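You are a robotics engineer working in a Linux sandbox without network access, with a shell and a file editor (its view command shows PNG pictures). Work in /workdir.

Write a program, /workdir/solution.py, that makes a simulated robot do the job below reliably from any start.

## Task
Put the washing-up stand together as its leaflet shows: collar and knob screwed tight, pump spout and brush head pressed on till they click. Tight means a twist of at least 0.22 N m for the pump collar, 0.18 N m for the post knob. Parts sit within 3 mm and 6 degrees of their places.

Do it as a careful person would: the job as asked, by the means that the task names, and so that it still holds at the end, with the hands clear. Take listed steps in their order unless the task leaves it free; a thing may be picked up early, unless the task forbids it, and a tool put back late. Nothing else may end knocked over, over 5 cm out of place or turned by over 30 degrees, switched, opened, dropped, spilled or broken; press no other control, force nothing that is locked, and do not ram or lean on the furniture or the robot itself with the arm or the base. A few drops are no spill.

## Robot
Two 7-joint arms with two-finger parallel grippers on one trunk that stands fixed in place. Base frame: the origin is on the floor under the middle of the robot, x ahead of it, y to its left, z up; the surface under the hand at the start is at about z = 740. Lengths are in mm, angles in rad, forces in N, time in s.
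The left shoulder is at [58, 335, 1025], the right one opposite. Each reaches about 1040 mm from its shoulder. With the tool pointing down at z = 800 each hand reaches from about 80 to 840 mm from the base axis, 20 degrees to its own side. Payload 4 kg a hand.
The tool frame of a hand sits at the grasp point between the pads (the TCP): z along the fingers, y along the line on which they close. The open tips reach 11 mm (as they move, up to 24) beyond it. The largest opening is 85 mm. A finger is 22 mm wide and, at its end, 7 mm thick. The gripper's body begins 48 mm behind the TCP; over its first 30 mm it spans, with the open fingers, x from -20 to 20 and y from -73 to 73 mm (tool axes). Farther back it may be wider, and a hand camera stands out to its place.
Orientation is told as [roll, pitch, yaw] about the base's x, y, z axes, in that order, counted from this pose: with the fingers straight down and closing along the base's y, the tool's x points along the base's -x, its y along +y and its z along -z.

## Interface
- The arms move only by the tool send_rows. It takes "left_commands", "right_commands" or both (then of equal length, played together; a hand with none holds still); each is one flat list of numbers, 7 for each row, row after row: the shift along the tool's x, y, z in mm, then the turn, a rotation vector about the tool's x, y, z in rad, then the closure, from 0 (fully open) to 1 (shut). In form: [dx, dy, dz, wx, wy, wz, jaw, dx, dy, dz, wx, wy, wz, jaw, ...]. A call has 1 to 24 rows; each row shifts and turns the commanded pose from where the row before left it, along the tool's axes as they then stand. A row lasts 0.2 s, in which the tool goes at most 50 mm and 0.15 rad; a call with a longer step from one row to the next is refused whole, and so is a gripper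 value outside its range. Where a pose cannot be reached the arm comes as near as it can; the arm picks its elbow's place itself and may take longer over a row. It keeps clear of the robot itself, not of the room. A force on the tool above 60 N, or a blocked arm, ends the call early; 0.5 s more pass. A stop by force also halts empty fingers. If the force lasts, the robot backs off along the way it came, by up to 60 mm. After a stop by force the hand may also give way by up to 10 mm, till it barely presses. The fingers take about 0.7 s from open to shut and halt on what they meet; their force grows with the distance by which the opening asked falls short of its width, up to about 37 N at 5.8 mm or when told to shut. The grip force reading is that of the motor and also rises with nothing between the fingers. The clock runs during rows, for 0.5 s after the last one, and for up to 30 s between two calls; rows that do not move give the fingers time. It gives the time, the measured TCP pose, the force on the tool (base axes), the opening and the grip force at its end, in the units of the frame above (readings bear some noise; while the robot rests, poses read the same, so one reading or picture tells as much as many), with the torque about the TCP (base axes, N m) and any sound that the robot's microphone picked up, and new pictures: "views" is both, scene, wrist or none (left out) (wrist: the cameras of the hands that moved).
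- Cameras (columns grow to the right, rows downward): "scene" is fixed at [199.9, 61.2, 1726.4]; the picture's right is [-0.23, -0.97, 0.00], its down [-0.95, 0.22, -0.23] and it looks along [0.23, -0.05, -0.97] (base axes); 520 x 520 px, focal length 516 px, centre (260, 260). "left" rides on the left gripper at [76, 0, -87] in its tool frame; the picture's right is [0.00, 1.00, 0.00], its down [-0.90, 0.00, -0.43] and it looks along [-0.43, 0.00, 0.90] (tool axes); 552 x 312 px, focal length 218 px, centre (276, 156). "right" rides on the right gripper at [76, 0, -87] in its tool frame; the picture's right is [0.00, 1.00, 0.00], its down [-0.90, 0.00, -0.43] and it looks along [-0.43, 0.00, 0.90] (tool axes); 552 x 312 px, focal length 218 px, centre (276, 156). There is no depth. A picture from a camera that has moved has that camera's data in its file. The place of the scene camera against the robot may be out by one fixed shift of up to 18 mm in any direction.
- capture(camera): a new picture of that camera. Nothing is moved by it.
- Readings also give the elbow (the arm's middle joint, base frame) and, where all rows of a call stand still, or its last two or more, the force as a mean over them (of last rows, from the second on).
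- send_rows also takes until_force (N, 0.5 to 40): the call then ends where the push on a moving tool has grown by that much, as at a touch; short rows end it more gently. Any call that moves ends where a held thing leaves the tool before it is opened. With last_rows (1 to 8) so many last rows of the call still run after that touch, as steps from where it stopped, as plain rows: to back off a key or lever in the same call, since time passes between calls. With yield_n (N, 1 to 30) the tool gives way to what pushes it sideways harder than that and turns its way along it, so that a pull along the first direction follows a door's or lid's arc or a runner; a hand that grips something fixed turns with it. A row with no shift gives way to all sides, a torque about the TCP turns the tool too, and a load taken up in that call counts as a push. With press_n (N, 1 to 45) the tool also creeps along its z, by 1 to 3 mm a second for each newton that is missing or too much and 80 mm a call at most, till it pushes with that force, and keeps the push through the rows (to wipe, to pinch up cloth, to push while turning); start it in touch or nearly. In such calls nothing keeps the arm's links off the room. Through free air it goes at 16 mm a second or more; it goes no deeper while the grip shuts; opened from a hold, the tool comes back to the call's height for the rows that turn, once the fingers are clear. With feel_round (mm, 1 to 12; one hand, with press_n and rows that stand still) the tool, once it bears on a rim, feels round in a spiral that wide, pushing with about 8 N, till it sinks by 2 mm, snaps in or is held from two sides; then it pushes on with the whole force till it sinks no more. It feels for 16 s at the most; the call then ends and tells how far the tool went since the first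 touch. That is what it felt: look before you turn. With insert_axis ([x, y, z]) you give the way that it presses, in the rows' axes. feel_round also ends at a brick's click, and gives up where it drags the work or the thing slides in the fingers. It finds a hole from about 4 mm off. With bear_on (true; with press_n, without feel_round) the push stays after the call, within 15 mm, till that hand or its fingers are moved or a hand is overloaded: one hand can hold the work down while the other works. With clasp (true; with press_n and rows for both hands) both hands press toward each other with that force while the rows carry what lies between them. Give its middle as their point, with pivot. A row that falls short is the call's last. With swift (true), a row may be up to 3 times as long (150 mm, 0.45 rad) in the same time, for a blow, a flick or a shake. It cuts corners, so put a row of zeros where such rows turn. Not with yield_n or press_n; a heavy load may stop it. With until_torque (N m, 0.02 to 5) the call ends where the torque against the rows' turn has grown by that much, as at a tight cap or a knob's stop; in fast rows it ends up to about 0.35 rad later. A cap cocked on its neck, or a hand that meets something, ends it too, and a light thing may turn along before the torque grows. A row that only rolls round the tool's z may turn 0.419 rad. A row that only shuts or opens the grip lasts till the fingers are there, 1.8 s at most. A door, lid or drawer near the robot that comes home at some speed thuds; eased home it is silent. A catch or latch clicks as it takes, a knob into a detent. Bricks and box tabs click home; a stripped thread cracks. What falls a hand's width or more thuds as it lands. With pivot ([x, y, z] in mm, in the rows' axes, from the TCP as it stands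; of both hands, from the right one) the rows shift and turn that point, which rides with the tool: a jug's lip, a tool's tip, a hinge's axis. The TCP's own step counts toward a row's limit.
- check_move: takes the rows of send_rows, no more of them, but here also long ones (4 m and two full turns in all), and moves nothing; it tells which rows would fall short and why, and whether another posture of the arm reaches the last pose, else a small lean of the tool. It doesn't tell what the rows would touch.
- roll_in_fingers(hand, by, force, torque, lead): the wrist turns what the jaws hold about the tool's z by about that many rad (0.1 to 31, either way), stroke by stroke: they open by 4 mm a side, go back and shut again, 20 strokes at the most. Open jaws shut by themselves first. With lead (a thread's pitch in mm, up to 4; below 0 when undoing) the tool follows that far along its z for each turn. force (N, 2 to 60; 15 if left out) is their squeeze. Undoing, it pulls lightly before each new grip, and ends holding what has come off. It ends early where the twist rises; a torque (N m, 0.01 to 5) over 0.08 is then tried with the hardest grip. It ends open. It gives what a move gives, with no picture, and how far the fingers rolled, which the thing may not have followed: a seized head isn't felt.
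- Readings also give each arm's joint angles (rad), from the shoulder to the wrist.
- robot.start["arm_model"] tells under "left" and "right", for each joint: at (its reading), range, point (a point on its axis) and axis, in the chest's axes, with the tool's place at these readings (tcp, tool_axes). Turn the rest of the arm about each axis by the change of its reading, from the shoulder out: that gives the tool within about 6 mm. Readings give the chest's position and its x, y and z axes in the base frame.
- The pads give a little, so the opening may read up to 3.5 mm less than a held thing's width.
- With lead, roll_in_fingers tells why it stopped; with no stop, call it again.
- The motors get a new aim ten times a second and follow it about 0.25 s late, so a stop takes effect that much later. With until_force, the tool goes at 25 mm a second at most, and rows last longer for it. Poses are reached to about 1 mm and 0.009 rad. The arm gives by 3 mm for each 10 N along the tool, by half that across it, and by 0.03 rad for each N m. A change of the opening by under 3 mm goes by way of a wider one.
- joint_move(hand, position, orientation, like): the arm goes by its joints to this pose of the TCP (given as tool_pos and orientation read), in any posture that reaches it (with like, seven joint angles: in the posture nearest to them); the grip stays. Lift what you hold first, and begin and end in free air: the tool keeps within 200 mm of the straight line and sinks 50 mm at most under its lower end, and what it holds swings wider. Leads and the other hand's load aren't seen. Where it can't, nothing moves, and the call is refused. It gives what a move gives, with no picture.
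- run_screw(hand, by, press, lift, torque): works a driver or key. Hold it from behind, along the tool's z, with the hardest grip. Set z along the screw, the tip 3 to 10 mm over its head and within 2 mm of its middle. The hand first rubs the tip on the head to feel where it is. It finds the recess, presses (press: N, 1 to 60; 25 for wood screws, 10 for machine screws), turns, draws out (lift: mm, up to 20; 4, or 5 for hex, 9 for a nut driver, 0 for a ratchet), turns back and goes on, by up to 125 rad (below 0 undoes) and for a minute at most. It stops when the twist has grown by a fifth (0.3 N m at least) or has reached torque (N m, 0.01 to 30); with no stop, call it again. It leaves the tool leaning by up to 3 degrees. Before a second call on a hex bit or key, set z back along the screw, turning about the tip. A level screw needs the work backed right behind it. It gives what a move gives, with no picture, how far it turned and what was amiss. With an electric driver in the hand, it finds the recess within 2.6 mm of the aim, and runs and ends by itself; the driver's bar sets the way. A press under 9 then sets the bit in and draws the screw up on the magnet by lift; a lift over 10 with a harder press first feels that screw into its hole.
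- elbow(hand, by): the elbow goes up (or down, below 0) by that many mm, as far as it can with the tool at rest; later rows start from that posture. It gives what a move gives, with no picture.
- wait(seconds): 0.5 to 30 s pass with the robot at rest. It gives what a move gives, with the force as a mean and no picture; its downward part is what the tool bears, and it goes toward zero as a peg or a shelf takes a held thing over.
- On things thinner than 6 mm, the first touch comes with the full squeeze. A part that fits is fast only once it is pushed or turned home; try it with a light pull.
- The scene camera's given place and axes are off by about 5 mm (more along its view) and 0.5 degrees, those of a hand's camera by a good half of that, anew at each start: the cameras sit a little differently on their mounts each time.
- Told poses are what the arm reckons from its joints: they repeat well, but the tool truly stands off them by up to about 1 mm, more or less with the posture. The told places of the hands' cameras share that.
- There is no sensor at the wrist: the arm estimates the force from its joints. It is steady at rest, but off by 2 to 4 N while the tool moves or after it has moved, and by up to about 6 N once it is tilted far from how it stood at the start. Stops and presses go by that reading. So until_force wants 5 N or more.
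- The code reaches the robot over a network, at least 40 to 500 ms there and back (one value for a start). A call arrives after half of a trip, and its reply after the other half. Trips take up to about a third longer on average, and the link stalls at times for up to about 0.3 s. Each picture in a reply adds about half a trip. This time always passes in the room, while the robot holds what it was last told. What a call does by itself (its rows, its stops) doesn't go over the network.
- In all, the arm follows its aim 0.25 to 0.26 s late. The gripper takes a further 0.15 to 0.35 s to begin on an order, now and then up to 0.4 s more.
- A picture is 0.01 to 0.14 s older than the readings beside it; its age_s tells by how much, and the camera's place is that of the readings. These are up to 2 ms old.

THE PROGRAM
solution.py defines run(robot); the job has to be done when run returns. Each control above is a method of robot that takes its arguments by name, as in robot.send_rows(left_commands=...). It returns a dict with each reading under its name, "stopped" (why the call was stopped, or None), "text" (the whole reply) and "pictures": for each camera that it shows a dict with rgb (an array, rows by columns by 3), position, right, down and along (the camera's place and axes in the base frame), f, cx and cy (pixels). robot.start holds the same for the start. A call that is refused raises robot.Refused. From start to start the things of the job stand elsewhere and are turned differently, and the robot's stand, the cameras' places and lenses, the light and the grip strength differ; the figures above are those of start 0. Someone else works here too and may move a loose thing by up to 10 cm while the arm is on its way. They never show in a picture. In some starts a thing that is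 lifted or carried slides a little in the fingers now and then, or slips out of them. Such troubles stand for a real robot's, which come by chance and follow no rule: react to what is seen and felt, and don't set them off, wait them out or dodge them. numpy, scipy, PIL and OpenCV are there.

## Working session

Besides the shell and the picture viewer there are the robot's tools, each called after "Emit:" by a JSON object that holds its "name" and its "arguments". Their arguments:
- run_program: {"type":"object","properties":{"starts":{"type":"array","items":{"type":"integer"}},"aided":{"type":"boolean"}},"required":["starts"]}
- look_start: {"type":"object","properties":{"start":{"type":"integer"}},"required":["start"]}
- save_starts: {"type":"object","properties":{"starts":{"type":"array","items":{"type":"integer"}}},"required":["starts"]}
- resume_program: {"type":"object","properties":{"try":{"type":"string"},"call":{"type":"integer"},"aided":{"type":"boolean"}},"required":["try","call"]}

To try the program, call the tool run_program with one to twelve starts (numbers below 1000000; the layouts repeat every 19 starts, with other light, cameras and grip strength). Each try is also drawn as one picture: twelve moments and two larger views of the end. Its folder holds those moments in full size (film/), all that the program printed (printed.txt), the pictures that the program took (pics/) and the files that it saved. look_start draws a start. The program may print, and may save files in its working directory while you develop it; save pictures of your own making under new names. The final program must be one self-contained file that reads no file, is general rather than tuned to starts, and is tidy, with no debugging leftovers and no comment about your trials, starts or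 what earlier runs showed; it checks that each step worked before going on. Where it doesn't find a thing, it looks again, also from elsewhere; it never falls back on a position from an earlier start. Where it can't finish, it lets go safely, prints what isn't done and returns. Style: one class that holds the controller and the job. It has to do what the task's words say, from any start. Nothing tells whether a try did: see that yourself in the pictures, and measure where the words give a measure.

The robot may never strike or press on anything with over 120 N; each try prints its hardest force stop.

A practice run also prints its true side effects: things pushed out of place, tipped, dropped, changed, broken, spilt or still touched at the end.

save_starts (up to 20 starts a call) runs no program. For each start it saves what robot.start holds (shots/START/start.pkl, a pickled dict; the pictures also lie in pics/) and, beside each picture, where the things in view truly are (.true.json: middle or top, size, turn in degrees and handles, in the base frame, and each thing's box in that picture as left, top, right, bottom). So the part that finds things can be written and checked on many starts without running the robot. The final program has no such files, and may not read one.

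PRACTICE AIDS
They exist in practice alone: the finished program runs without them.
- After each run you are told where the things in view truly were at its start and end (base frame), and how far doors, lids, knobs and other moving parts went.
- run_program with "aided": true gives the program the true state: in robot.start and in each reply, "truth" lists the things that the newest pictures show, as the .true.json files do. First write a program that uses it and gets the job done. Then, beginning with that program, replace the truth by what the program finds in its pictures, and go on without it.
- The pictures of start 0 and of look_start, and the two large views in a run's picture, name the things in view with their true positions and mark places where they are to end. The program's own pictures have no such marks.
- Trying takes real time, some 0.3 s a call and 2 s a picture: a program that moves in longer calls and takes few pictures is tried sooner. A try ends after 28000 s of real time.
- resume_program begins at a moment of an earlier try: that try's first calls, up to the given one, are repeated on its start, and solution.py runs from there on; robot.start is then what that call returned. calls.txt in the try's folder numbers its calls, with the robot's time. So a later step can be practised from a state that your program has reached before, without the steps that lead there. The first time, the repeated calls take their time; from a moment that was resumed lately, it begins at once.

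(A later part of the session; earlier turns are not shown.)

View /workdir/pics/m.png

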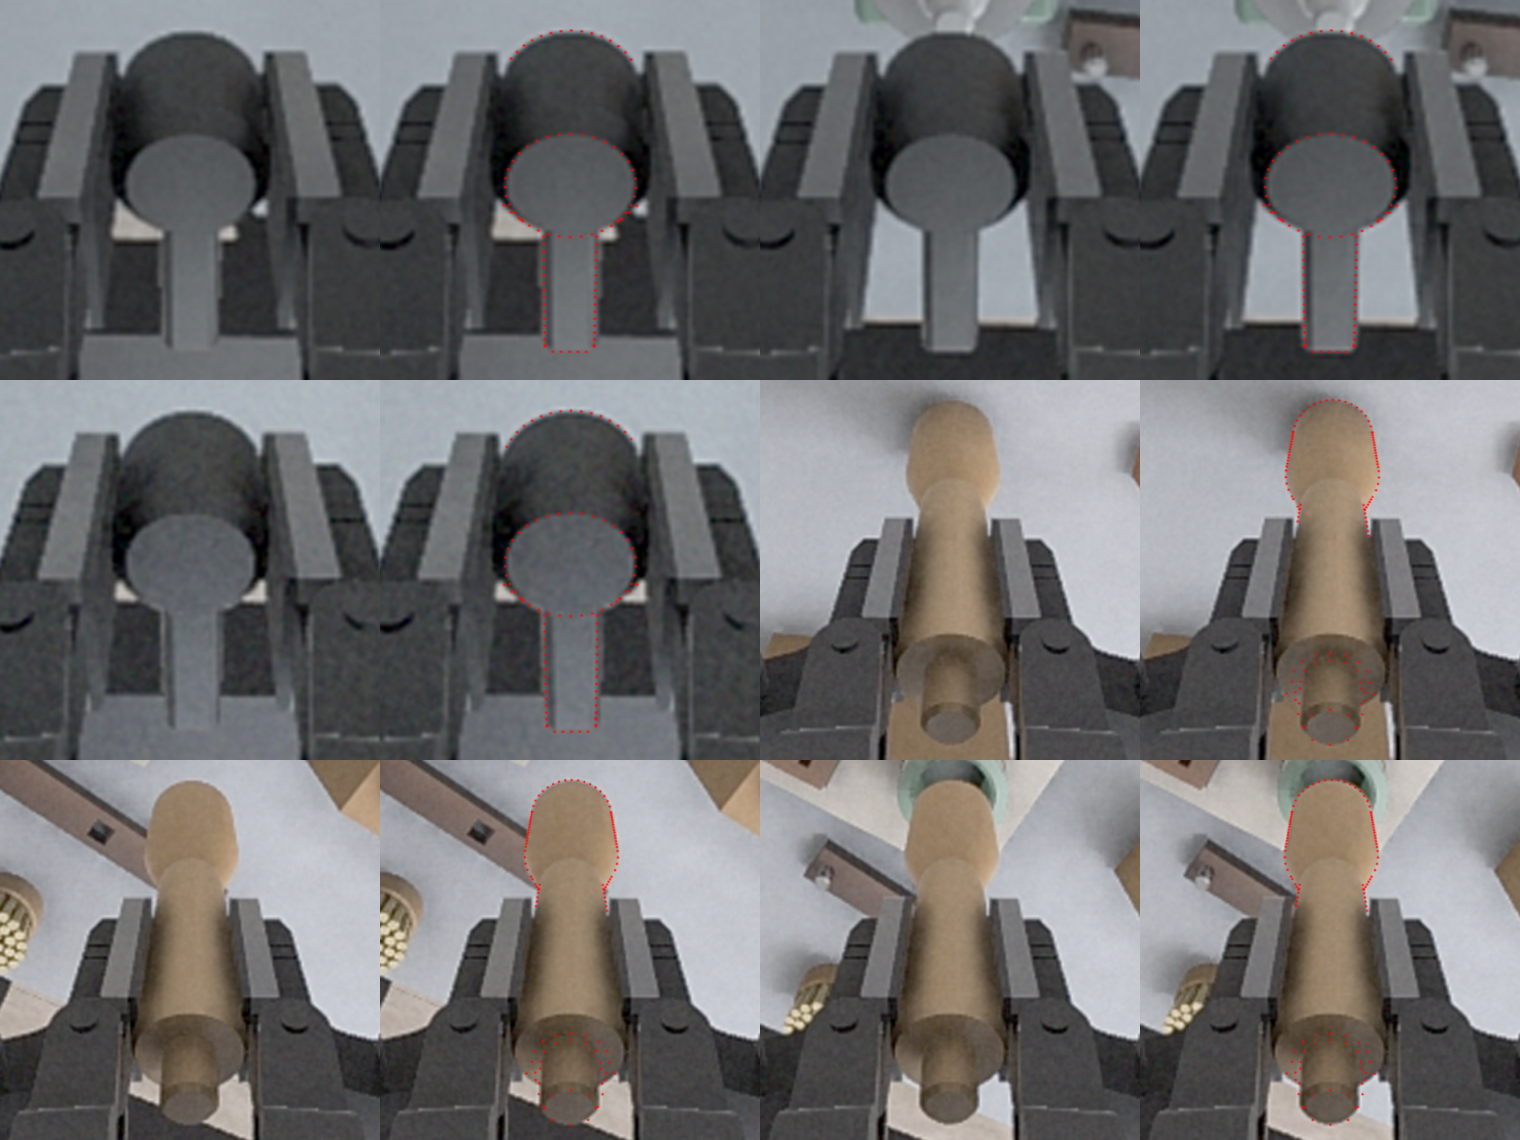

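```bash
cd /workdir && wc -l src/*.py && ls
```

```text
  263 src/a_geom.py
   79 src/ab_parts.py
  164 src/b_fit.py
  180 src/c_find.py
  178 src/d_arm.py
  229 src/e_control.py
  189 src/f_job.py
  195 src/g_grasp.py
  206 src/h_fit.py
 1683 total
__pycache__
dev
pics
runs
shots
solution.py
solution_027_clean.py
src
src_019_backup
src_027_backup
start0
```

```bash
cd /workdir && cat src/a_geom.py src/ab_parts.py
```

```text
"""Assembles the washing-up stand with two arms, guided by the hand cameras.

Every part is known by its shape alone. It is found by matching that shape to
the edges and colours in the pictures, is measured again from close by just
before it is used, and is checked in the hand and once more in its place.
Lengths are in mm, angles in rad, forces in N; a pose is a 4 x 4 matrix.
"""
from contextlib import suppress
from copy import copy
from itertools import accumulate, product
from operator import attrgetter
from types import SimpleNamespace as Record

import cv2
import numpy as np
from scipy import ndimage
from scipy.spatial.transform import Rotation
from scipy.special import expit

DEG = np.pi / 180
TABLE = 740.0
UP = np.array([0.0, 0.0, 1.0])
TOOL_DOWN = np.diag([-1.0, 1.0, -1.0])
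HOLE_OVERRUN = 0.5  # holes stand this far out of the face that they open
EDGE_SPREAD = 1.0  # pixels
BELIEF, COST = attrgetter("belief"), attrgetter("cost")

# How freely a pose may change in a fit: three shifts, then three turns.
MOUNT_SLACK = np.array([3, 3, 3, 0.4 * DEG, 0.4 * DEG, 0.4 * DEG])
ON_TABLE = np.array([20, 20, 0, 0, 0, 0.5])
CLOSE_BY = np.array([10, 10, 0.4, 0, 0, 0.2])
LEANING = np.array([10, 10, 0.4, 0.03, 0.03, 0.2])
SEATED = np.array([1.5, 1.5, 0, 0, 0, 0.05])
ANYHOW = np.array([10, 10, 10, 0.05, 0.05, 0.2])
GRIPPED = np.array([1, 0.5, 0, 0, 0, 0.1])
SAGGED = np.array([0.2, 0.4, 4, 0, 0, 0.1])
SLID = np.array([5, 0.3, 5, 0, 0.1, 0.1])
TUMBLED = np.array([10, 10, 10, 0.4, 0.4, 0.4])
SWAYING = np.array([0, 0, 0, 0.01, 0.015, 0])  # added for tall parts
HOPS = np.array([6, 6, 6, 0.5, 0.5, 0.5])  # between the poses from which a wide fit sets out
SAGS = np.outer([-3, 3, -6, 6, 9, 12, 15, 18, 21, 24], np.eye(6)[2])  # how a load may slide along the fingers
SWIVELS = np.outer(np.radians([-5, 5, -10, 10, -15, 15, -21, 21]), np.eye(6)[5])  # and turn between them

STEPS = ("flask", "grid", "pot", "insert", "handle", "collar", "spout", "head", "post", "bar", "knob")
SEARCH_ORDER = ("block", "leaflet", "post", "flask", "handle", "pot", "head", "grid", "bar", "spout",
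                "knob", "insert", "collar")
PACKED = {"insert": 4, "post": 30}  # how high these stand in the packing block
SEEN, SURE, CERTAIN, CLEARLY_BETTER = 0.4, 0.7, 0.9, 0.08  # on the scale of belief, 0 to 1
ROUND_STEP = 15 * DEG  # how finely the ways round a round part are tried
ANY_TILT = np.radians(sorted(range(-180, 180, 10), key=abs))
ANY_YAW = np.radians(range(0, 360, 30))
OPEN_WIDE, OPEN_ENOUGH, OPEN_BARELY = 24, 14, 6  # openings beyond a part's width
HOVER = 22
ARM_GIVE = 0.3  # mm for each N along the tool
LIGHT_PUSH = 8
STROKE = 2.4  # the wrist's turn between two grips when screwing
NEAR_ENOUGH, SQUARE_ENOUGH = 3, 6 * DEG


# ---------------------------------------------------------------- geometry

def pose(xyz=(0, 0, 0), rot=None):
    out = np.eye(4)
    out[:3, 3] = xyz
    if rot is not None:
        out[:3, :3] = rot
    return out


def turn(vector):
    return Rotation.from_rotvec(vector).as_matrix()


def turn_vector(rot):
    return Rotation.from_matrix(rot[:3, :3]).as_rotvec()


def about_z(angle):
    c, s = np.cos(angle), np.sin(angle)
    return np.array([[c, -s, 0], [s, c, 0], [0, 0, 1]])


def about_y(angle):
    c, s = np.cos(angle), np.sin(angle)
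    return np.array([[c, 0, s], [0, 1, 0], [-s, 0, c]])


def inverse(frame):
    return pose(-frame[:3, :3].T @ frame[:3, 3], frame[:3, :3].T)


def carry(frame, points):
    return np.asarray(points, float) @ frame[:3, :3].T + frame[:3, 3]


def shifted(frame, by):
    return pose(frame[:3, 3] + by, frame[:3, :3])


def unit(vectors):
    return vectors / np.maximum(np.linalg.norm(vectors, axis=-1, keepdims=True), 1e-9)


def wrap(angle, period=2 * np.pi):
    return (angle + period / 2) % period - period / 2


def yaw_of(frame):
    return np.arctan2(-frame[0, 1], frame[1, 1])


def lean_of(frame):
    return np.arccos(np.clip(frame[2, 2], -1, 1))


def on_side(frame):
    return abs(frame[2, 2]) < 0.95


# ------------------------------------------------------------------ shapes

def box(sx, sy, z0, z1, colour=None, at=(0, 0), hole=False, fillet=0):
    return Record(round=False, colour=colour, hole=hole, fillet=fillet,
                  lo=np.array([at[0] - sx / 2, at[1] - sy / 2, z0]),
                  hi=np.array([at[0] + sx / 2, at[1] + sy / 2, z1]))


def lathe(profile, colour=None, at=(0, 0), hole=False):
    """A round solid from (radius, height) pairs, heights rising."""
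    r, z = np.array(profile, float).T
    solid = box(2 * r.max(), 2 * r.max(), z[0], z[-1], colour, at, hole)
    solid.round, solid.r, solid.z, solid.at = True, r, z, np.array([*at, 0.0])
    return solid


def disc(radius, z0, z1, colour=None, at=(0, 0), hole=False):
    return lathe([(radius, z0), (radius, z1)], colour, at, hole)


def solid_distance(solid, points):
    x, y, z = points[..., 0], points[..., 1], points[..., 2]
    gaps = [np.maximum(solid.lo[2] - z, z - solid.hi[2])]
    if solid.round:
        gaps.append(np.hypot(x - solid.at[0], y - solid.at[1]) - np.interp(z, solid.z, solid.r))
    else:
        gaps.append(np.maximum(solid.lo[0] - x, x - solid.hi[0]))
        gaps.append(np.maximum(solid.lo[1] - y, y - solid.hi[1]))
    outside = np.sqrt(sum(np.maximum(g + solid.fillet, 0) ** 2 for g in gaps))
    return outside + np.minimum(np.maximum.reduce(gaps), -solid.fillet)


def distance(shape, points):
    """Signed distance from points, given in the shape's frame, to the shape."""
    out = np.minimum.reduce([solid_distance(s, points) for s in shape if not s.hole])
    for solid in shape:
        if solid.hole:
            out = np.maximum(out, -solid_distance(solid, points))
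    return out


def bounds(shape):
    return (np.min([s.lo for s in shape if not s.hole], axis=0),
            np.max([s.hi for s in shape if not s.hole], axis=0))


def corners(shape):
    return np.array([[x, y, z] for s in shape for x in (s.lo[0], s.hi[0])
                     for y in (s.lo[1], s.hi[1]) for z in (s.lo[2], s.hi[2])])


def ray_span(lo, hi, points, rays):
    """Where rays from the points enter and leave a box."""
    rays = np.where(np.abs(rays) < 1e-9, 1e-9, rays)
    a, b = (lo - points) / rays, (hi - points) / rays
    return np.maximum(np.minimum(a, b).max(1), 0), np.maximum(a, b).min(1)


def hidden(shape, points, eye):
    """Which points the shape hides from the eye, all in the shape's frame."""
    rays = unit(eye - points)
    out = np.zeros(len(points), bool)
    holes = [s for s in shape if s.hole]
    for solid in shape:
        if solid.hole:
            continue
        near, far = ray_span(solid.lo + 0.1, solid.hi - 0.1, points, rays)
        far = np.minimum(far, np.linalg.norm(eye - points, axis=1))
        test = (far > near) & ~out
        if not (solid.round or solid.fillet or holes):
            out |= test
        elif test.any():
            steps = near[test, None] + (far - near)[test, None] * np.linspace(0.03, 1, 16) ** 1.5
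            along = points[test, None] + steps[..., None] * rays[test, None]
            out[test] = (distance([solid] + holes, along) < -0.09).any(1)
    return out


def segment(a, b, spacing):
    length = np.linalg.norm(b - a)
    count = int(np.clip(length / spacing, 1, 40))
    margin = min(0.5, max(0.5 / count, 0.8 * spacing / length))
    return (a + np.linspace(margin, 1 - margin, count)[:, None] * (b - a),
            np.tile((b - a) / length, (count, 1)))


def solid_edges(solid, eye, spacing):
    """Points and tangents along a solid's creases and its outline."""
    heights = (0, solid.hi[2] - HOLE_OVERRUN) if solid.hole else (solid.lo[2], solid.hi[2])
    if not solid.round:
        ends = np.array([solid.lo + solid.fillet, solid.hi - solid.fillet])
        ends[:, 2] = np.clip(ends[:, 2], *heights)
        for axis in range(3):
            for i, j in ((0, 0), (0, 1), (1, 0), (1, 1)):
                a, b = (ends[np.roll([k, i, j], axis), [0, 1, 2]] for k in (0, 1))
                out = unit(np.cross(b - a, eye - a)) if solid.fillet else 0
                for offset in {solid.fillet, -solid.fillet}:
                    yield segment(a + offset * out, b + offset * out, spacing)
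        return
    to_eye = eye - solid.at
    for k, (r, z) in enumerate(zip(solid.r, np.clip(solid.z, *heights))):
        angle = np.linspace(0, 2 * np.pi, 4 * max(2, int(np.pi * r / 2 / spacing)), endpoint=False)
        out = np.column_stack([np.cos(angle), np.sin(angle), 0 * angle])
        if 0 < k < len(solid.z) - 1 and not solid.hole:
            below, above = (out @ to_eye - r > flare * (eye[2] - z)
                            for flare in (np.diff(solid.r) / np.diff(solid.z))[k - 1:k + 1])
            out = out[below != above]
        yield solid.at + r * out + z * UP, np.cross(UP, out)
    if solid.hole:
        return
    for r0, r1, z0, z1 in zip(solid.r, solid.r[1:], solid.z, solid.z[1:]):
        cosine = (r0 + (r1 - r0) * (eye[2] - z0) / (z1 - z0)) / max(np.hypot(*to_eye[:2]), 1e-6)
        for side in (-1, 1) if abs(cosine) < 0.95 else ():
            out = about_z(np.arctan2(to_eye[1], to_eye[0]) + side * np.arccos(cosine))[:, 0]
            yield segment(solid.at + r0 * out + z0 * UP, solid.at + r1 * out + z1 * UP, spacing)


def surface(shape, spacing):
    """Points spread over the shape's outer faces, and the colour at each."""
    def steps(a, b):
        return np.linspace(a, b, max(2, int(np.ceil((b - a) / spacing)) + 1))

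    points, colours = [], []
    for solid in (s for s in shape if not s.hole):
        if solid.round:
            rings = [(np.interp(z, solid.z, solid.r), z) for z in steps(solid.z[0], solid.z[-1])]
            rings += [(r, solid.z[end]) for end in (0, -1) for r in steps(0, solid.r[end])[:-1]]
            own = np.array([solid.at + [r * np.cos(a / r), r * np.sin(a / r), z]
                            for r, z in np.add(rings, 1e-6) for a in steps(0, 2 * np.pi * r)[:-1]])
        else:
            own = np.stack(np.meshgrid(*map(steps, solid.lo, solid.hi)), -1).reshape(-1, 3)
        own = own[np.abs(distance(shape, own)) < 0.15]
        points.append(own)
        colours += [solid.colour] * len(own)
    return np.concatenate(points), np.array(colours)


def visible_edges(shape, eye, spacing):
    runs = [run for solid in shape for run in solid_edges(solid, eye, spacing)]
    points, tangents = (np.concatenate(column) for column in zip(*runs))
    line = np.concatenate([np.full(len(run[0]), k) for k, run in enumerate(runs)])
    keep = np.abs(distance(shape, points)) < 0.15
    keep[keep] = ~hidden(shape, points[keep], eye)
    return points[keep], tangents[keep], line[keep]


# ------------------------------------------------------------------- parts

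def part(name, shape, symmetry, on=None, seat=(0, 0, 0), width=0, low=0, depth=0, bite=19,
         spins=None, tilts=(0, -10, 10, -20, 20), slides=(0,), rests=((0, 0), (90, 0), (180, 0)),
         loose=0, lead=0, twist=0):
    """A part, with its origin under its middle.

    symmetry: the least turn that leaves it the same (0: round). It belongs at
    seat in the frame of the part named by on, and goes in by depth to get
    there; the last of that way, loose, is pressed or, given a lead and a
    twist, screwed. It is gripped across width; the pads stay above the height
    low, and its axis crosses them bite from their tips. The hand may spin round
    that axis, tilt about its closing line and slide across both. rests: the
    ways in which the part can lie on the table, as its lean and its spin, the
    usual one first. These turns are in degrees.
    """
    cloud, colours = surface(shape, 6 if width else 10)
    middle, turns = np.mean(bounds(shape), axis=0) * UP, np.arange(0, 2 * np.pi - 0.01, symmetry or ROUND_STEP)
    rests = [about_y(lean) @ about_z(spin) for lean, spin in np.radians(rests)]
    return Record(name=name, shape=shape, cloud=cloud, colours=colours, middle=middle, on=on, seat=pose(seat),
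                  symmetry=symmetry, flat=0 < symmetry < 2 * np.pi, turns=[pose(rot=about_z(a)) for a in turns],
                  width=width, low=low, depth=depth, bite=bite, loose=loose, lead=lead, twist=twist,
                  spins=turns if spins is None else np.radians(spins), tilts=np.radians(tilts), slides=slides,
                  rests=[pose(-np.append(rot[:2] @ middle, (cloud @ rot[2]).min()), rot) for rot in rests],
                  sway=SWAYING * (low > 50), pose=None, held=False, fitted=False, slack=ON_TABLE, pivot=np.zeros(3))


def make_parts():
    full, half, quarter = 2 * np.pi, np.pi, np.pi / 2
    slants = (0, -10, 10, -20, 20, -30, 30, -42, 42)
    parts = [
        part("base", [box(249.7, 119.7, 0, 26, "beige"),
                      box(53.5, 53.5, 12.3, 26.5, at=(-85, -12), hole=True),
                      box(73.7, 49.6, 19.6, 26.5, at=(0, -24), hole=True),
                      disc(23.8, 11.5, 26.5, at=(85, -14), hole=True),
                      box(16.6, 16.6, 6, 26.5, at=(0, 36), hole=True)], full, rests=[(0, 0)]),
        part("block", [box(104, 48, 0, 70, "wood")], half, rests=[(0, 0)]),
        part("leaflet", [box(420, 297, -1, 0, "paper")], full, rests=[(63, 90)]),
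        part("flask", [box(51.3, 51.3, 0, 79.8, "green", fillet=3), disc(14.9, 79.8, 94, "green"),
                       lathe([(8.3, 4), (8.3, 92.5), (10.7, 94.5)], hole=True)],
             quarter, "base", (-85, -12, 12), width=52, low=38, depth=14),
        part("grid", [box(71.7, 47.8, 0, 16, "brown")]
             + [box(5, 34.5, -0.5, 16.5, at=(12 * k, 0), hole=True) for k in range(-2, 3)],
             half, "base", (0, -24, 20), width=48, low=8, depth=6, bite=6,
             tilts=(0, -10, 10), slides=(0, -10, 10, -20, 20), rests=[(0, 0), (90, 0), (90, 90)]),
        part("pot", [disc(22.8, 0, 42, "green"), lathe([(15.7, 7.3), (15.7, 40.2), (17.9, 42.5)], hole=True)],
             0, "base", (85, -14, 12), width=45.6, low=17, depth=14, bite=12),
        part("insert", [disc(3, 0, 46, "white"), lathe([(4, 46), (8, 56), (8, 77)], "white"),
                        disc(13.9, 77, 80.2, "white"), disc(7.1, 80.2, 96.3, "white"),
                        lathe([(4, 96.3), (4, 106.5), (3.2, 108)], "steel")],
             0, "flask", (0, 0, 16), width=15, low=81.5, depth=78, bite=8, tilts=slants, rests=[(82, 0)]),
        part("handle", [lathe([(14.8, 0), (14.8, 32), (9, 50), (10.8, 108.8), (7, 112)], "wood"),
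                        lathe([(5.4, 112), (5.4, 118.7), (4.2, 121.3)], "wood")],
             0, "pot", (0, 0, 7.6), width=21.2, low=70, depth=35, rests=[(0, 0), (93, 0)]),
        part("collar", [lathe([(18.9, 0), (18.9, 14), (19.4, 16)], "steel"), disc(7.7, 12, 16.5, hole=True),
                        disc(15.5, -0.5, 13.5, hole=True)],
             0, "flask", (0, 0, 84), width=38.8, low=2.5, depth=41, bite=7, tilts=(0,),
             loose=7.5, lead=2.5, twist=0.22),
        part("spout", [lathe([(11.8, 0), (11.8, 20.7), (9.3, 24.2)], "black"),
                       box(8, 26, 17, 22.3, "black", at=(0, -22.7)), disc(4.3, -0.5, 12, hole=True)],
             full, "collar", (0, 0, 28), width=24, low=2.5, depth=12, bite=10, loose=7,
             spins=(90, 270, 70, 110, 250, 290), rests=[(0, 0), (90, 13), (90, 167), (180, 0)]),
        part("head", [disc(20.9, 0, 16.5, "wood"), lathe([(18.7, 16.5), (21.2, 36.2)], "straw"),
                      disc(5.3, -0.5, 11, hole=True)],
             0, "handle", (0, 0, 110.3), width=42, low=2.5, depth=11, bite=7, loose=5),
        part("post", [box(15.6, 15.6, 0, 170.5, "brown"), box(9.8, 9.8, 170.5, 181.3, "brown"),
                      disc(2.5, 181.3, 194, "steel")],
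             quarter, "base", (0, 36, 6), width=16, low=130, depth=20, tilts=slants, rests=[(90, 0)]),
        part("bar", [box(149.7, 21.7, 0, 12, "brown"), box(10.6, 10.6, -0.5, 12.5, hole=True),
                     disc(4, 12, 26, "steel", at=(66, 0)), disc(4, 12, 26, "steel", at=(-66, 0))],
             half, "post", (0, 0, 170), width=22, low=2, depth=24, bite=6,
             tilts=(0, -10, 10), slides=(0, -15, 15, -30, 30, -45, 45), rests=[(0, 0), (90, 90), (153, 90), (180, 0)]),
        part("knob", [lathe([(13, 0), (13, 15.4), (10.3, 19)], "black"), disc(3, -0.5, 13, hole=True)],
             0, "bar", (0, 0, 12), width=27, low=2.5, depth=12, bite=7, tilts=(0,),
             loose=6, lead=1, twist=0.18),
    ]
    return {p.name: p for p in parts}
```

```bash
cd /workdir && cat src/b_fit.py src/c_find.py
```

```text
# ------------------------------------------------------ fitting to pictures

def finger_tip(gap):
    """How far the finger tips reach beyond the TCP at an opening."""
    return 24.3 - 57 + np.sqrt(57 ** 2 - (gap / 2 - 5.5) ** 2)


def finger_shape(gap):
    tip, shape = finger_tip(gap), [box(42, 146, -82, -48)]
    for side in (-1, 1):
        shape += [box(23, 8, -48, tip, at=(0, side * (gap / 2 + 4))),
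                  box(23, 16, -48, tip - 6, at=(0, side * (gap / 2 + 8))),
                  box(40, 34, -60, tip - 38, at=(0, side * (gap / 2 + 17))),
                  box(40, 70 - gap / 2, -60, tip - 54, at=(0, side * (gap / 4 + 35)))]
    return shape


def camera_of(view):
    return view.tool @ view.hand.mount


def project(view, points):
    local = carry(inverse(camera_of(view)), points)
    depth = np.maximum(local[..., 2:], 1.0)
    return view.focal * local[..., :2] / depth + view.centre, local


def sample(image, pixels):
    pixels = pixels.astype(np.float32)
    return cv2.remap(image, pixels[..., 0], pixels[..., 1], cv2.INTER_LINEAR,
                     borderMode=cv2.BORDER_REPLICATE)


def in_sight(view, points, others):
    """Which points lie in the picture, hidden neither by the fingers nor by other things."""
    pixels, local = project(view, points)
    keep = (local[:, 2] > 20) & np.all((pixels > 4) & (pixels < view.size - 5), axis=1)
    eye = camera_of(view)[:3, 3]
    for shape, frame in [(view.fingers, view.tool)] + [(o.shape, place_in(o, view)) for o in others]:
        if keep.any():
            back = inverse(frame)
            keep[keep] = ~hidden(shape, carry(back, points[keep]), carry(back, eye))
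    return keep


def place_in(thing, view):
    """A held thing's pose is counted from the tool, any other from the robot's base."""
    return view.tool @ thing.pose if thing.held else thing.pose


def match_edges(thing, view, others, reach):
    """Seeks a picture edge within reach pixels of each visible model edge point."""
    frame, camera = place_in(thing, view), camera_of(view)
    eye = carry(inverse(frame), camera[:3, 3])
    spacing = 2.5 * max(np.linalg.norm(eye - thing.middle), 60) / view.focal
    model, tangents, line = visible_edges(thing.shape, eye, spacing)
    keep = in_sight(view, carry(frame, model), [o for o in others if o.name != thing.name])
    if keep.sum() < 4:
        return None
    model, tangents, line = model[keep], tangents[keep], line[keep]
    pixels = project(view, carry(frame, model))[0]
    ahead = project(view, carry(frame, model + tangents * spacing / 10))[0] - pixels
    length = np.minimum(np.linalg.norm(ahead, axis=1) * 10 / 2.5, 1)
    ahead = unit(ahead)
    normals = np.column_stack([-ahead[:, 1], ahead[:, 0]])

    apart = pixels[None] - pixels[:, None]
    across = np.abs(np.einsum("ijk,ik->ij", apart, normals))
    beside = ((np.abs(np.einsum("ijk,ik->ij", apart, ahead)) < 4) & (np.abs(ahead @ ahead.T) > 0.85)
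              & (line[None] != line[:, None]))
    room = np.where(beside, across, 99).min(1)

    offsets = np.arange(-2 * round(reach) - 4, 2 * round(reach) + 5) / 2
    scan = pixels[:, None] + offsets[None, :, None] * normals[:, None]
    profile = sum(sample(view.image, scan + side * ahead[:, None]) for side in (-1, 0, 1)) / 3
    slope = 2 * ndimage.gaussian_filter1d(profile, 1.5, axis=1, order=1, mode="nearest")
    strength = np.linalg.norm(slope, axis=2)
    before, middle, after = strength[:, 2:-4], strength[:, 3:-3], strength[:, 4:-2]
    peaks = (middle >= before) & (middle > after)
    merit = peaks * middle / (middle + 12) * np.exp(-0.5 * (offsets[3:-3] / (0.8 * reach)) ** 2)
    rows, best = np.arange(len(model)), merit.argmax(1)
    a, b, c = before[rows, best], middle[rows, best], after[rows, best]
    found = offsets[3:-3][best] + 0.25 * np.clip((c - a) / np.maximum(2 * b - a - c, 1e-6), -1, 1)
    clear = peaks[rows, best] * np.clip((b - view.noise) / (3 * view.noise), 0, 1)
    return Record(thing=thing, view=view, model=model, normals=normals, line=line, miss=found,
                  goal=pixels + found[:, None] * normals, clear=clear,
                  weight=length * np.clip((room - 1) / 3, 0.1, 1))


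def fit(things, views, others=(), reaches=(5, 3, 2, 2), hand=None):
    """Moves the things, and the hand's camera mount if given, till the edges agree.

    A thing's slack gives the spread of its six motions about its present pose:
    three shifts, and three turns about its pivot.
    """
    spread = np.concatenate([t.slack for t in things] + ([MOUNT_SLACK] if hand else []))
    prior, moved = 1 / np.maximum(spread, 1e-6) ** 2, np.zeros(len(spread))
    everything = list(things) + [o for o in others if all(o.name != t.name for t in things)]
    for reach in reaches:
        matches = [(k, match_edges(thing, view, everything, reach))
                   for k, thing in enumerate(things) for view in views]
        for scale in (0.8 * reach, 0.5 * reach, 0.3 * reach, 0.25 * reach):
            normal, pull = np.diag(prior), -prior * moved
            for k, match in matches:
                if match is None:
                    continue
                view, frame = match.view, place_in(match.thing, match.view)
                points, camera = carry(frame, match.model), camera_of(view)
                pixels, local = project(view, points)
                error = np.sum((match.goal - pixels) * match.normals, axis=1)
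                lateral = np.sum(match.normals * local[:, :2], axis=1) / local[:, 2]
                slope = np.column_stack([match.normals, -lateral]) * (view.focal / local[:, 2:])
                slope = slope @ camera[:3, :3].T
                axes = view.tool[:3, :3] if match.thing.held else np.eye(3)
                arm = points - carry(frame, match.thing.pivot)
                columns, index = [slope @ axes, np.cross(arm, slope) @ axes], np.arange(6) + 6 * k
                if hand:
                    axes, arm = view.tool[:3, :3], points - camera[:3, 3]
                    columns += [-slope @ axes, -np.cross(arm, slope) @ axes]
                    index = np.r_[index, np.arange(6) + 6 * len(things)]
                rows = np.hstack(columns)
                weight = match.weight * match.clear / (1 + (error / scale) ** 2) ** 1.5 / EDGE_SPREAD ** 2
                normal[np.ix_(index, index)] += rows.T @ (weight[:, None] * rows)
                pull[index] += rows.T @ (weight * error)
            step = np.linalg.solve(normal, pull)
            moved += step
            for thing, own in zip(things, step.reshape(-1, 6)):
                thing.pose = nudged(thing.pose, own, thing.pivot)
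            if hand:
                hand.mount = nudged(hand.mount, step[-6:], np.zeros(3))


def nudged(frame, step, pivot):
    rot = turn(step[3:]) @ frame[:3, :3]
    return pose(carry(frame, pivot) + step[:3] - rot @ pivot, rot)


def edge_tally(thing, views, others):
    """How much of the thing's visible edges the pictures bear out, and how much there is of them."""
    matches = [m for m in (match_edges(thing, view, others, 2) for view in views) if m]
    return (sum(np.sum(m.weight * m.clear * np.exp(-0.5 * m.miss ** 2)) for m in matches),
            sum(m.weight.sum() for m in matches))


def edge_support(thing, views, others):
    agree, total = edge_tally(thing, views, others)
    return agree / (total + 2)


def make_view(picture, hand, tool, gap):
    rgb = picture["rgb"].astype(np.float32)
    image = rgb @ np.array([[0.577, 1.1, 0.6], [0.577, -1.1, 0.6], [0.577, 0, -1.2]], np.float32)
    slope = np.linalg.norm(ndimage.gaussian_filter(image, (1, 0.85, 0), order=(0, 1, 0)), axis=2)
    fingers = [box(*(s.hi - s.lo + 3)[:2], s.lo[2], s.hi[2] + 1.5, at=(s.hi + s.lo)[:2] / 2)
               for s in finger_shape(gap)]
    view = Record(hand=hand, tool=tool, rgb=rgb, image=image, fingers=fingers, focal=picture["f"],
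                  centre=np.array([picture["cx"], picture["cy"]]) - 0.5, size=np.array(rgb.shape[1::-1]),
                  noise=max(1.0, 1.3 * np.median(slope)), likeness={}, free=np.ones(rgb.shape[:2], np.float32))
    for solid in fingers:
        outline = project(view, carry(tool, corners([solid])))[0]
        cv2.fillConvexPoly(view.free, cv2.convexHull(outline.round().astype(np.int32)), 0)
    return view


# ------------------------------------------------------ searching the table

CELL, LEVEL = 3.0, 6.0
AREA_CORNER, AREA_CELLS = np.array([120.0, -520.0]), (270, 380)

# Shade, red against green and yellow against blue, counted from the table's: mean and spread.
COLOURS = {"table": ((0, 0, 0), (0.25, 0.012, 0.015)),
           "beige": ((0.1, 0.07, 0.12), (0.25, 0.015, 0.02)),
           "black": ((-0.88, 0.015, 0.01), (0.2, 0.025, 0.03)),
           "brown": ((-0.72, 0.19, 0.21), (0.22, 0.055, 0.07)),
           "green": ((-0.32, -0.12, 0.055), (0.3, 0.045, 0.03)),
           "paper": ((0.2, 0.05, 0.08), (0.15, 0.015, 0.025)),
           "steel": ((-0.1, 0.035, 0.05), (0.3, 0.016, 0.022)),
           "straw": ((-0.25, 0.14, 0.35), (0.35, 0.03, 0.06)),
           "white": ((0.08, 0.04, 0.06), (0.22, 0.015, 0.02)),
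           "wood": ((-0.4, 0.22, 0.39), (0.25, 0.035, 0.06))}


def tone_of(view):
    mix = np.array([[1 / 3, 1, 0.5], [1 / 3, -1, 0.5], [1 / 3, 0, -1]], np.float32)
    return np.log(cv2.GaussianBlur(view.rgb, (0, 0), 0.7) + 20) @ mix


def table_tone(views):
    """The table's colour as one camera shows it."""
    spots = np.mgrid[250:640:10, -330:400:10, TABLE:TABLE + 1].reshape(3, -1).T
    return np.median(np.concatenate([sample(tone_of(view), project(view, spots)[0][None])[0]
                                     [in_sight(view, spots, [])] for view in views]), axis=0)


def likeness(view, colour):
    """For each pixel, how much it looks like the colour and unlike the table."""
    if colour not in view.likeness:
        tone = tone_of(view) - view.hand.table_tone
        own, table = (np.sum(((tone - mean) / spread) ** 2, axis=2)
                      for mean, spread in (COLOURS[colour], COLOURS["table"]))
        glare = 0.5 * (colour == "steel") * (view.rgb.max(2) > 245)
        view.likeness[colour] = np.maximum(np.exp(-own / 12) * expit((table - own) / 2), glare).astype(np.float32)
    return view.likeness[colour]


def colour_map(views, colour, height):
    """How well the views agree on the colour at each cell of a level plane."""
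    total, count = 0, 0.3
    for view in views:
        back = inverse(camera_of(view))
        plane = np.column_stack([CELL * back[:3, 1], CELL * back[:3, 0], carry(back, [*AREA_CORNER, height])])
        lens = np.array([[view.focal, 0, view.centre[0]], [0, view.focal, view.centre[1]], [0, 0, 1]])
        like, seen = (cv2.warpPerspective(image, lens @ plane, AREA_CELLS[::-1],
                                          flags=cv2.INTER_LINEAR | cv2.WARP_INVERSE_MAP)
                      for image in (likeness(view, colour), view.free))
        rows, columns = np.ogrid[:AREA_CELLS[0], :AREA_CELLS[1]]
        seen *= plane[2, 0] * columns + plane[2, 1] * rows + plane[2, 2] > 30
        total, count = total + like * seen, count + seen
    return total / count


def stencil(shape, rest, top):
    """Points that show the resting shape's colours (weights above 0) and points beside it that don't."""
    solids = [s for s in shape if not s.hole]
    outline = carry(rest, corners(solids))
    lo, hi = outline.min(0) - 12, outline.max(0) + 12
    grid = np.moveaxis(np.mgrid[lo[0]:hi[0]:2, lo[1]:hi[1]:2, LEVEL / 2:min(hi[2], top):LEVEL], 0, -1)
    depth = distance(shape, carry(inverse(rest), grid))
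    beside = ~ndimage.binary_dilation((depth < 0).any(2), iterations=2)[..., None]
    spots = []
    for sign, chosen in ((1, (depth > -6) & (depth < 0)), (-1, beside & (depth > 4) & (depth < 10))):
        points = np.random.default_rng(0).permutation(grid[chosen])[:70]
        nearest = np.argmin([solid_distance(s, carry(inverse(rest), points)) for s in solids], axis=0)
        spots += [(point, solids[k].colour, sign / len(points)) for point, k in zip(points, nearest)]
    return spots


def likely_poses(thing, rest, views, free, yaws=None):
    """The poses at which the colours suit the thing best, as it rests over the free cells."""
    spots = stencil(thing.shape, rest, 125 if thing.width else 30)
    radius = max(np.hypot(*point[:2]) for point, _, _ in spots)
    period = 2 * np.pi if on_side(rest) else thing.symmetry
    if yaws is None:
        yaws = np.linspace(0, period, 1 + int(period / max(5 / radius, 4 * DEG)), endpoint=False)
    pad = int(radius / CELL) + 2
    maps = {key: np.pad(colour_map(views, key[0], TABLE + key[1]) * free, pad)
            for key in {(colour, point[2]) for point, colour, _ in spots}}
    score = np.zeros((len(yaws), *AREA_CELLS), np.float32)
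    for plane, yaw in zip(score, yaws):
        for point, colour, weight in spots:
            i, j = pad + np.round((about_z(yaw) @ point)[:2] / CELL).astype(int)
            plane += weight * maps[colour, point[2]][i:i + AREA_CELLS[0], j:j + AREA_CELLS[1]]
    found, least = [], max(0.05, 0.45 * score.max())
    while len(found) < (6 if thing.width else 8) and score.max() > least:
        k, i, j = np.unravel_index(score.argmax(), score.shape)
        found.append(pose([*(AREA_CORNER + CELL * np.array([i, j])), TABLE], about_z(yaws[k])) @ rest)
        tried = sum(np.linalg.norm(carry(other - found[-1], thing.middle)) < 20 for other in found)
        alike = (np.abs(wrap(yaws - yaws[k], period or 1)) < 50 * DEG) | (tried >= (2 if thing.width else 4))
        score[alike, max(i - 5, 0):i + 6, max(j - 5, 0):j + 6] = 0
    spins = ANY_YAW[(ANY_YAW > 0) & (ANY_YAW < period - 0.1)] if thing.width else ()
    return found + [nudged(first, spin * np.eye(6)[5], thing.middle) for first in found[:1] for spin in spins]


def colour_support(thing, views, others):
    """How well the thing's visible faces show its colours."""
    total, count = 0, 3
    for view in views:
        frame = place_in(thing, view)
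        keep = ~hidden(thing.shape, thing.cloud, carry(inverse(frame), camera_of(view)[:3, 3]))
        keep[keep] = in_sight(view, carry(frame, thing.cloud[keep]), [o for o in others if o.name != thing.name])
        for colour in set(thing.colours[keep]):
            pixels = project(view, carry(frame, thing.cloud[keep & (thing.colours == colour)]))[0]
            total += sample(cv2.dilate(likeness(view, colour), None), pixels[None]).sum()
            count += len(pixels)
    return total / count


def belief(thing, views, others):
    """From 0 to 1: how well the pictures bear out the thing's pose."""
    return edge_support(thing, views, others) * np.sqrt(min(1.0, colour_support(thing, views, others) / 0.5))


def evidence(thing, found, views, others):
    """How much of the pictures a find explains: unlike belief, it is less for a side with less to show."""
    trial = copy(thing)
    trial.pose = found.pose
    agree, total = edge_tally(trial, views, others)
    return (agree - (SEEN - 0.1) * total) * colour_support(trial, views, others) ** 2


def share_in_sight(thing, view, others):
    return np.mean(in_sight(view, carry(thing.pose, thing.cloud), [o for o in others if o.name != thing.name]))


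def refined(thing, views, others, slack):
    """The pose near the thing's present one that suits the pictures best, and the belief in it."""
    starts = [(np.zeros(6), (3, 2, 2))]
    if slack.max() > 4:
        starts.append((np.zeros(6), (7, 4, 2, 2)))
        starts += [(side * hop, (4, 3, 2)) for hop in np.diag(HOPS)[slack > 0.7 * HOPS] for side in (-1, 1)]
    elif thing.held and slack[2]:
        starts += [(hop, (3, 2, 2)) for hop in SAGS]
    best, trial = Record(belief=-1), copy(thing)

    def better(start, hop, reaches):
        trial.slack, trial.pose = slack, nudged(start, hop, thing.middle)
        fit([trial], views, others, reaches)
        score = belief(trial, views, others)
        return Record(belief=score, pose=trial.pose) if score > best.belief + 0.01 else best

    for k, start in enumerate(starts):
        best = better(thing.pose, *start)
        if k and best.belief > (CERTAIN if thing.held else SURE):
            break
    for start, hop in product([best.pose], SWIVELS if thing.name == "spout" else ()):
        best = better(start, hop, (3, 2, 2))
    return best


def polished(thing, found, views, others, slack):
    """A doubtful find, refined again and again for as long as that raises the belief."""
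    trial = copy(thing)
    while found.belief < SURE:
        trial.pose, trial.pivot = found.pose, thing.middle
        better = refined(trial, views, others, slack)
        if better.belief < found.belief + 0.02:
            break
        found = better
    return found


def footprint(things):
    """The cells of the table that lie under the things."""
    cells = np.zeros(AREA_CELLS, np.uint8)
    for thing in things:
        spots = (carry(thing.pose, thing.cloud)[:, :2] - AREA_CORNER) / CELL
        cv2.fillConvexPoly(cells, cv2.convexHull(spots[:, ::-1].round().astype(np.int32)), 1)
    return cells > 0


def overlap(thing, other):
    return np.mean(distance(other.shape, carry(inverse(other.pose) @ thing.pose, thing.cloud)) < -1) > 0.1
```

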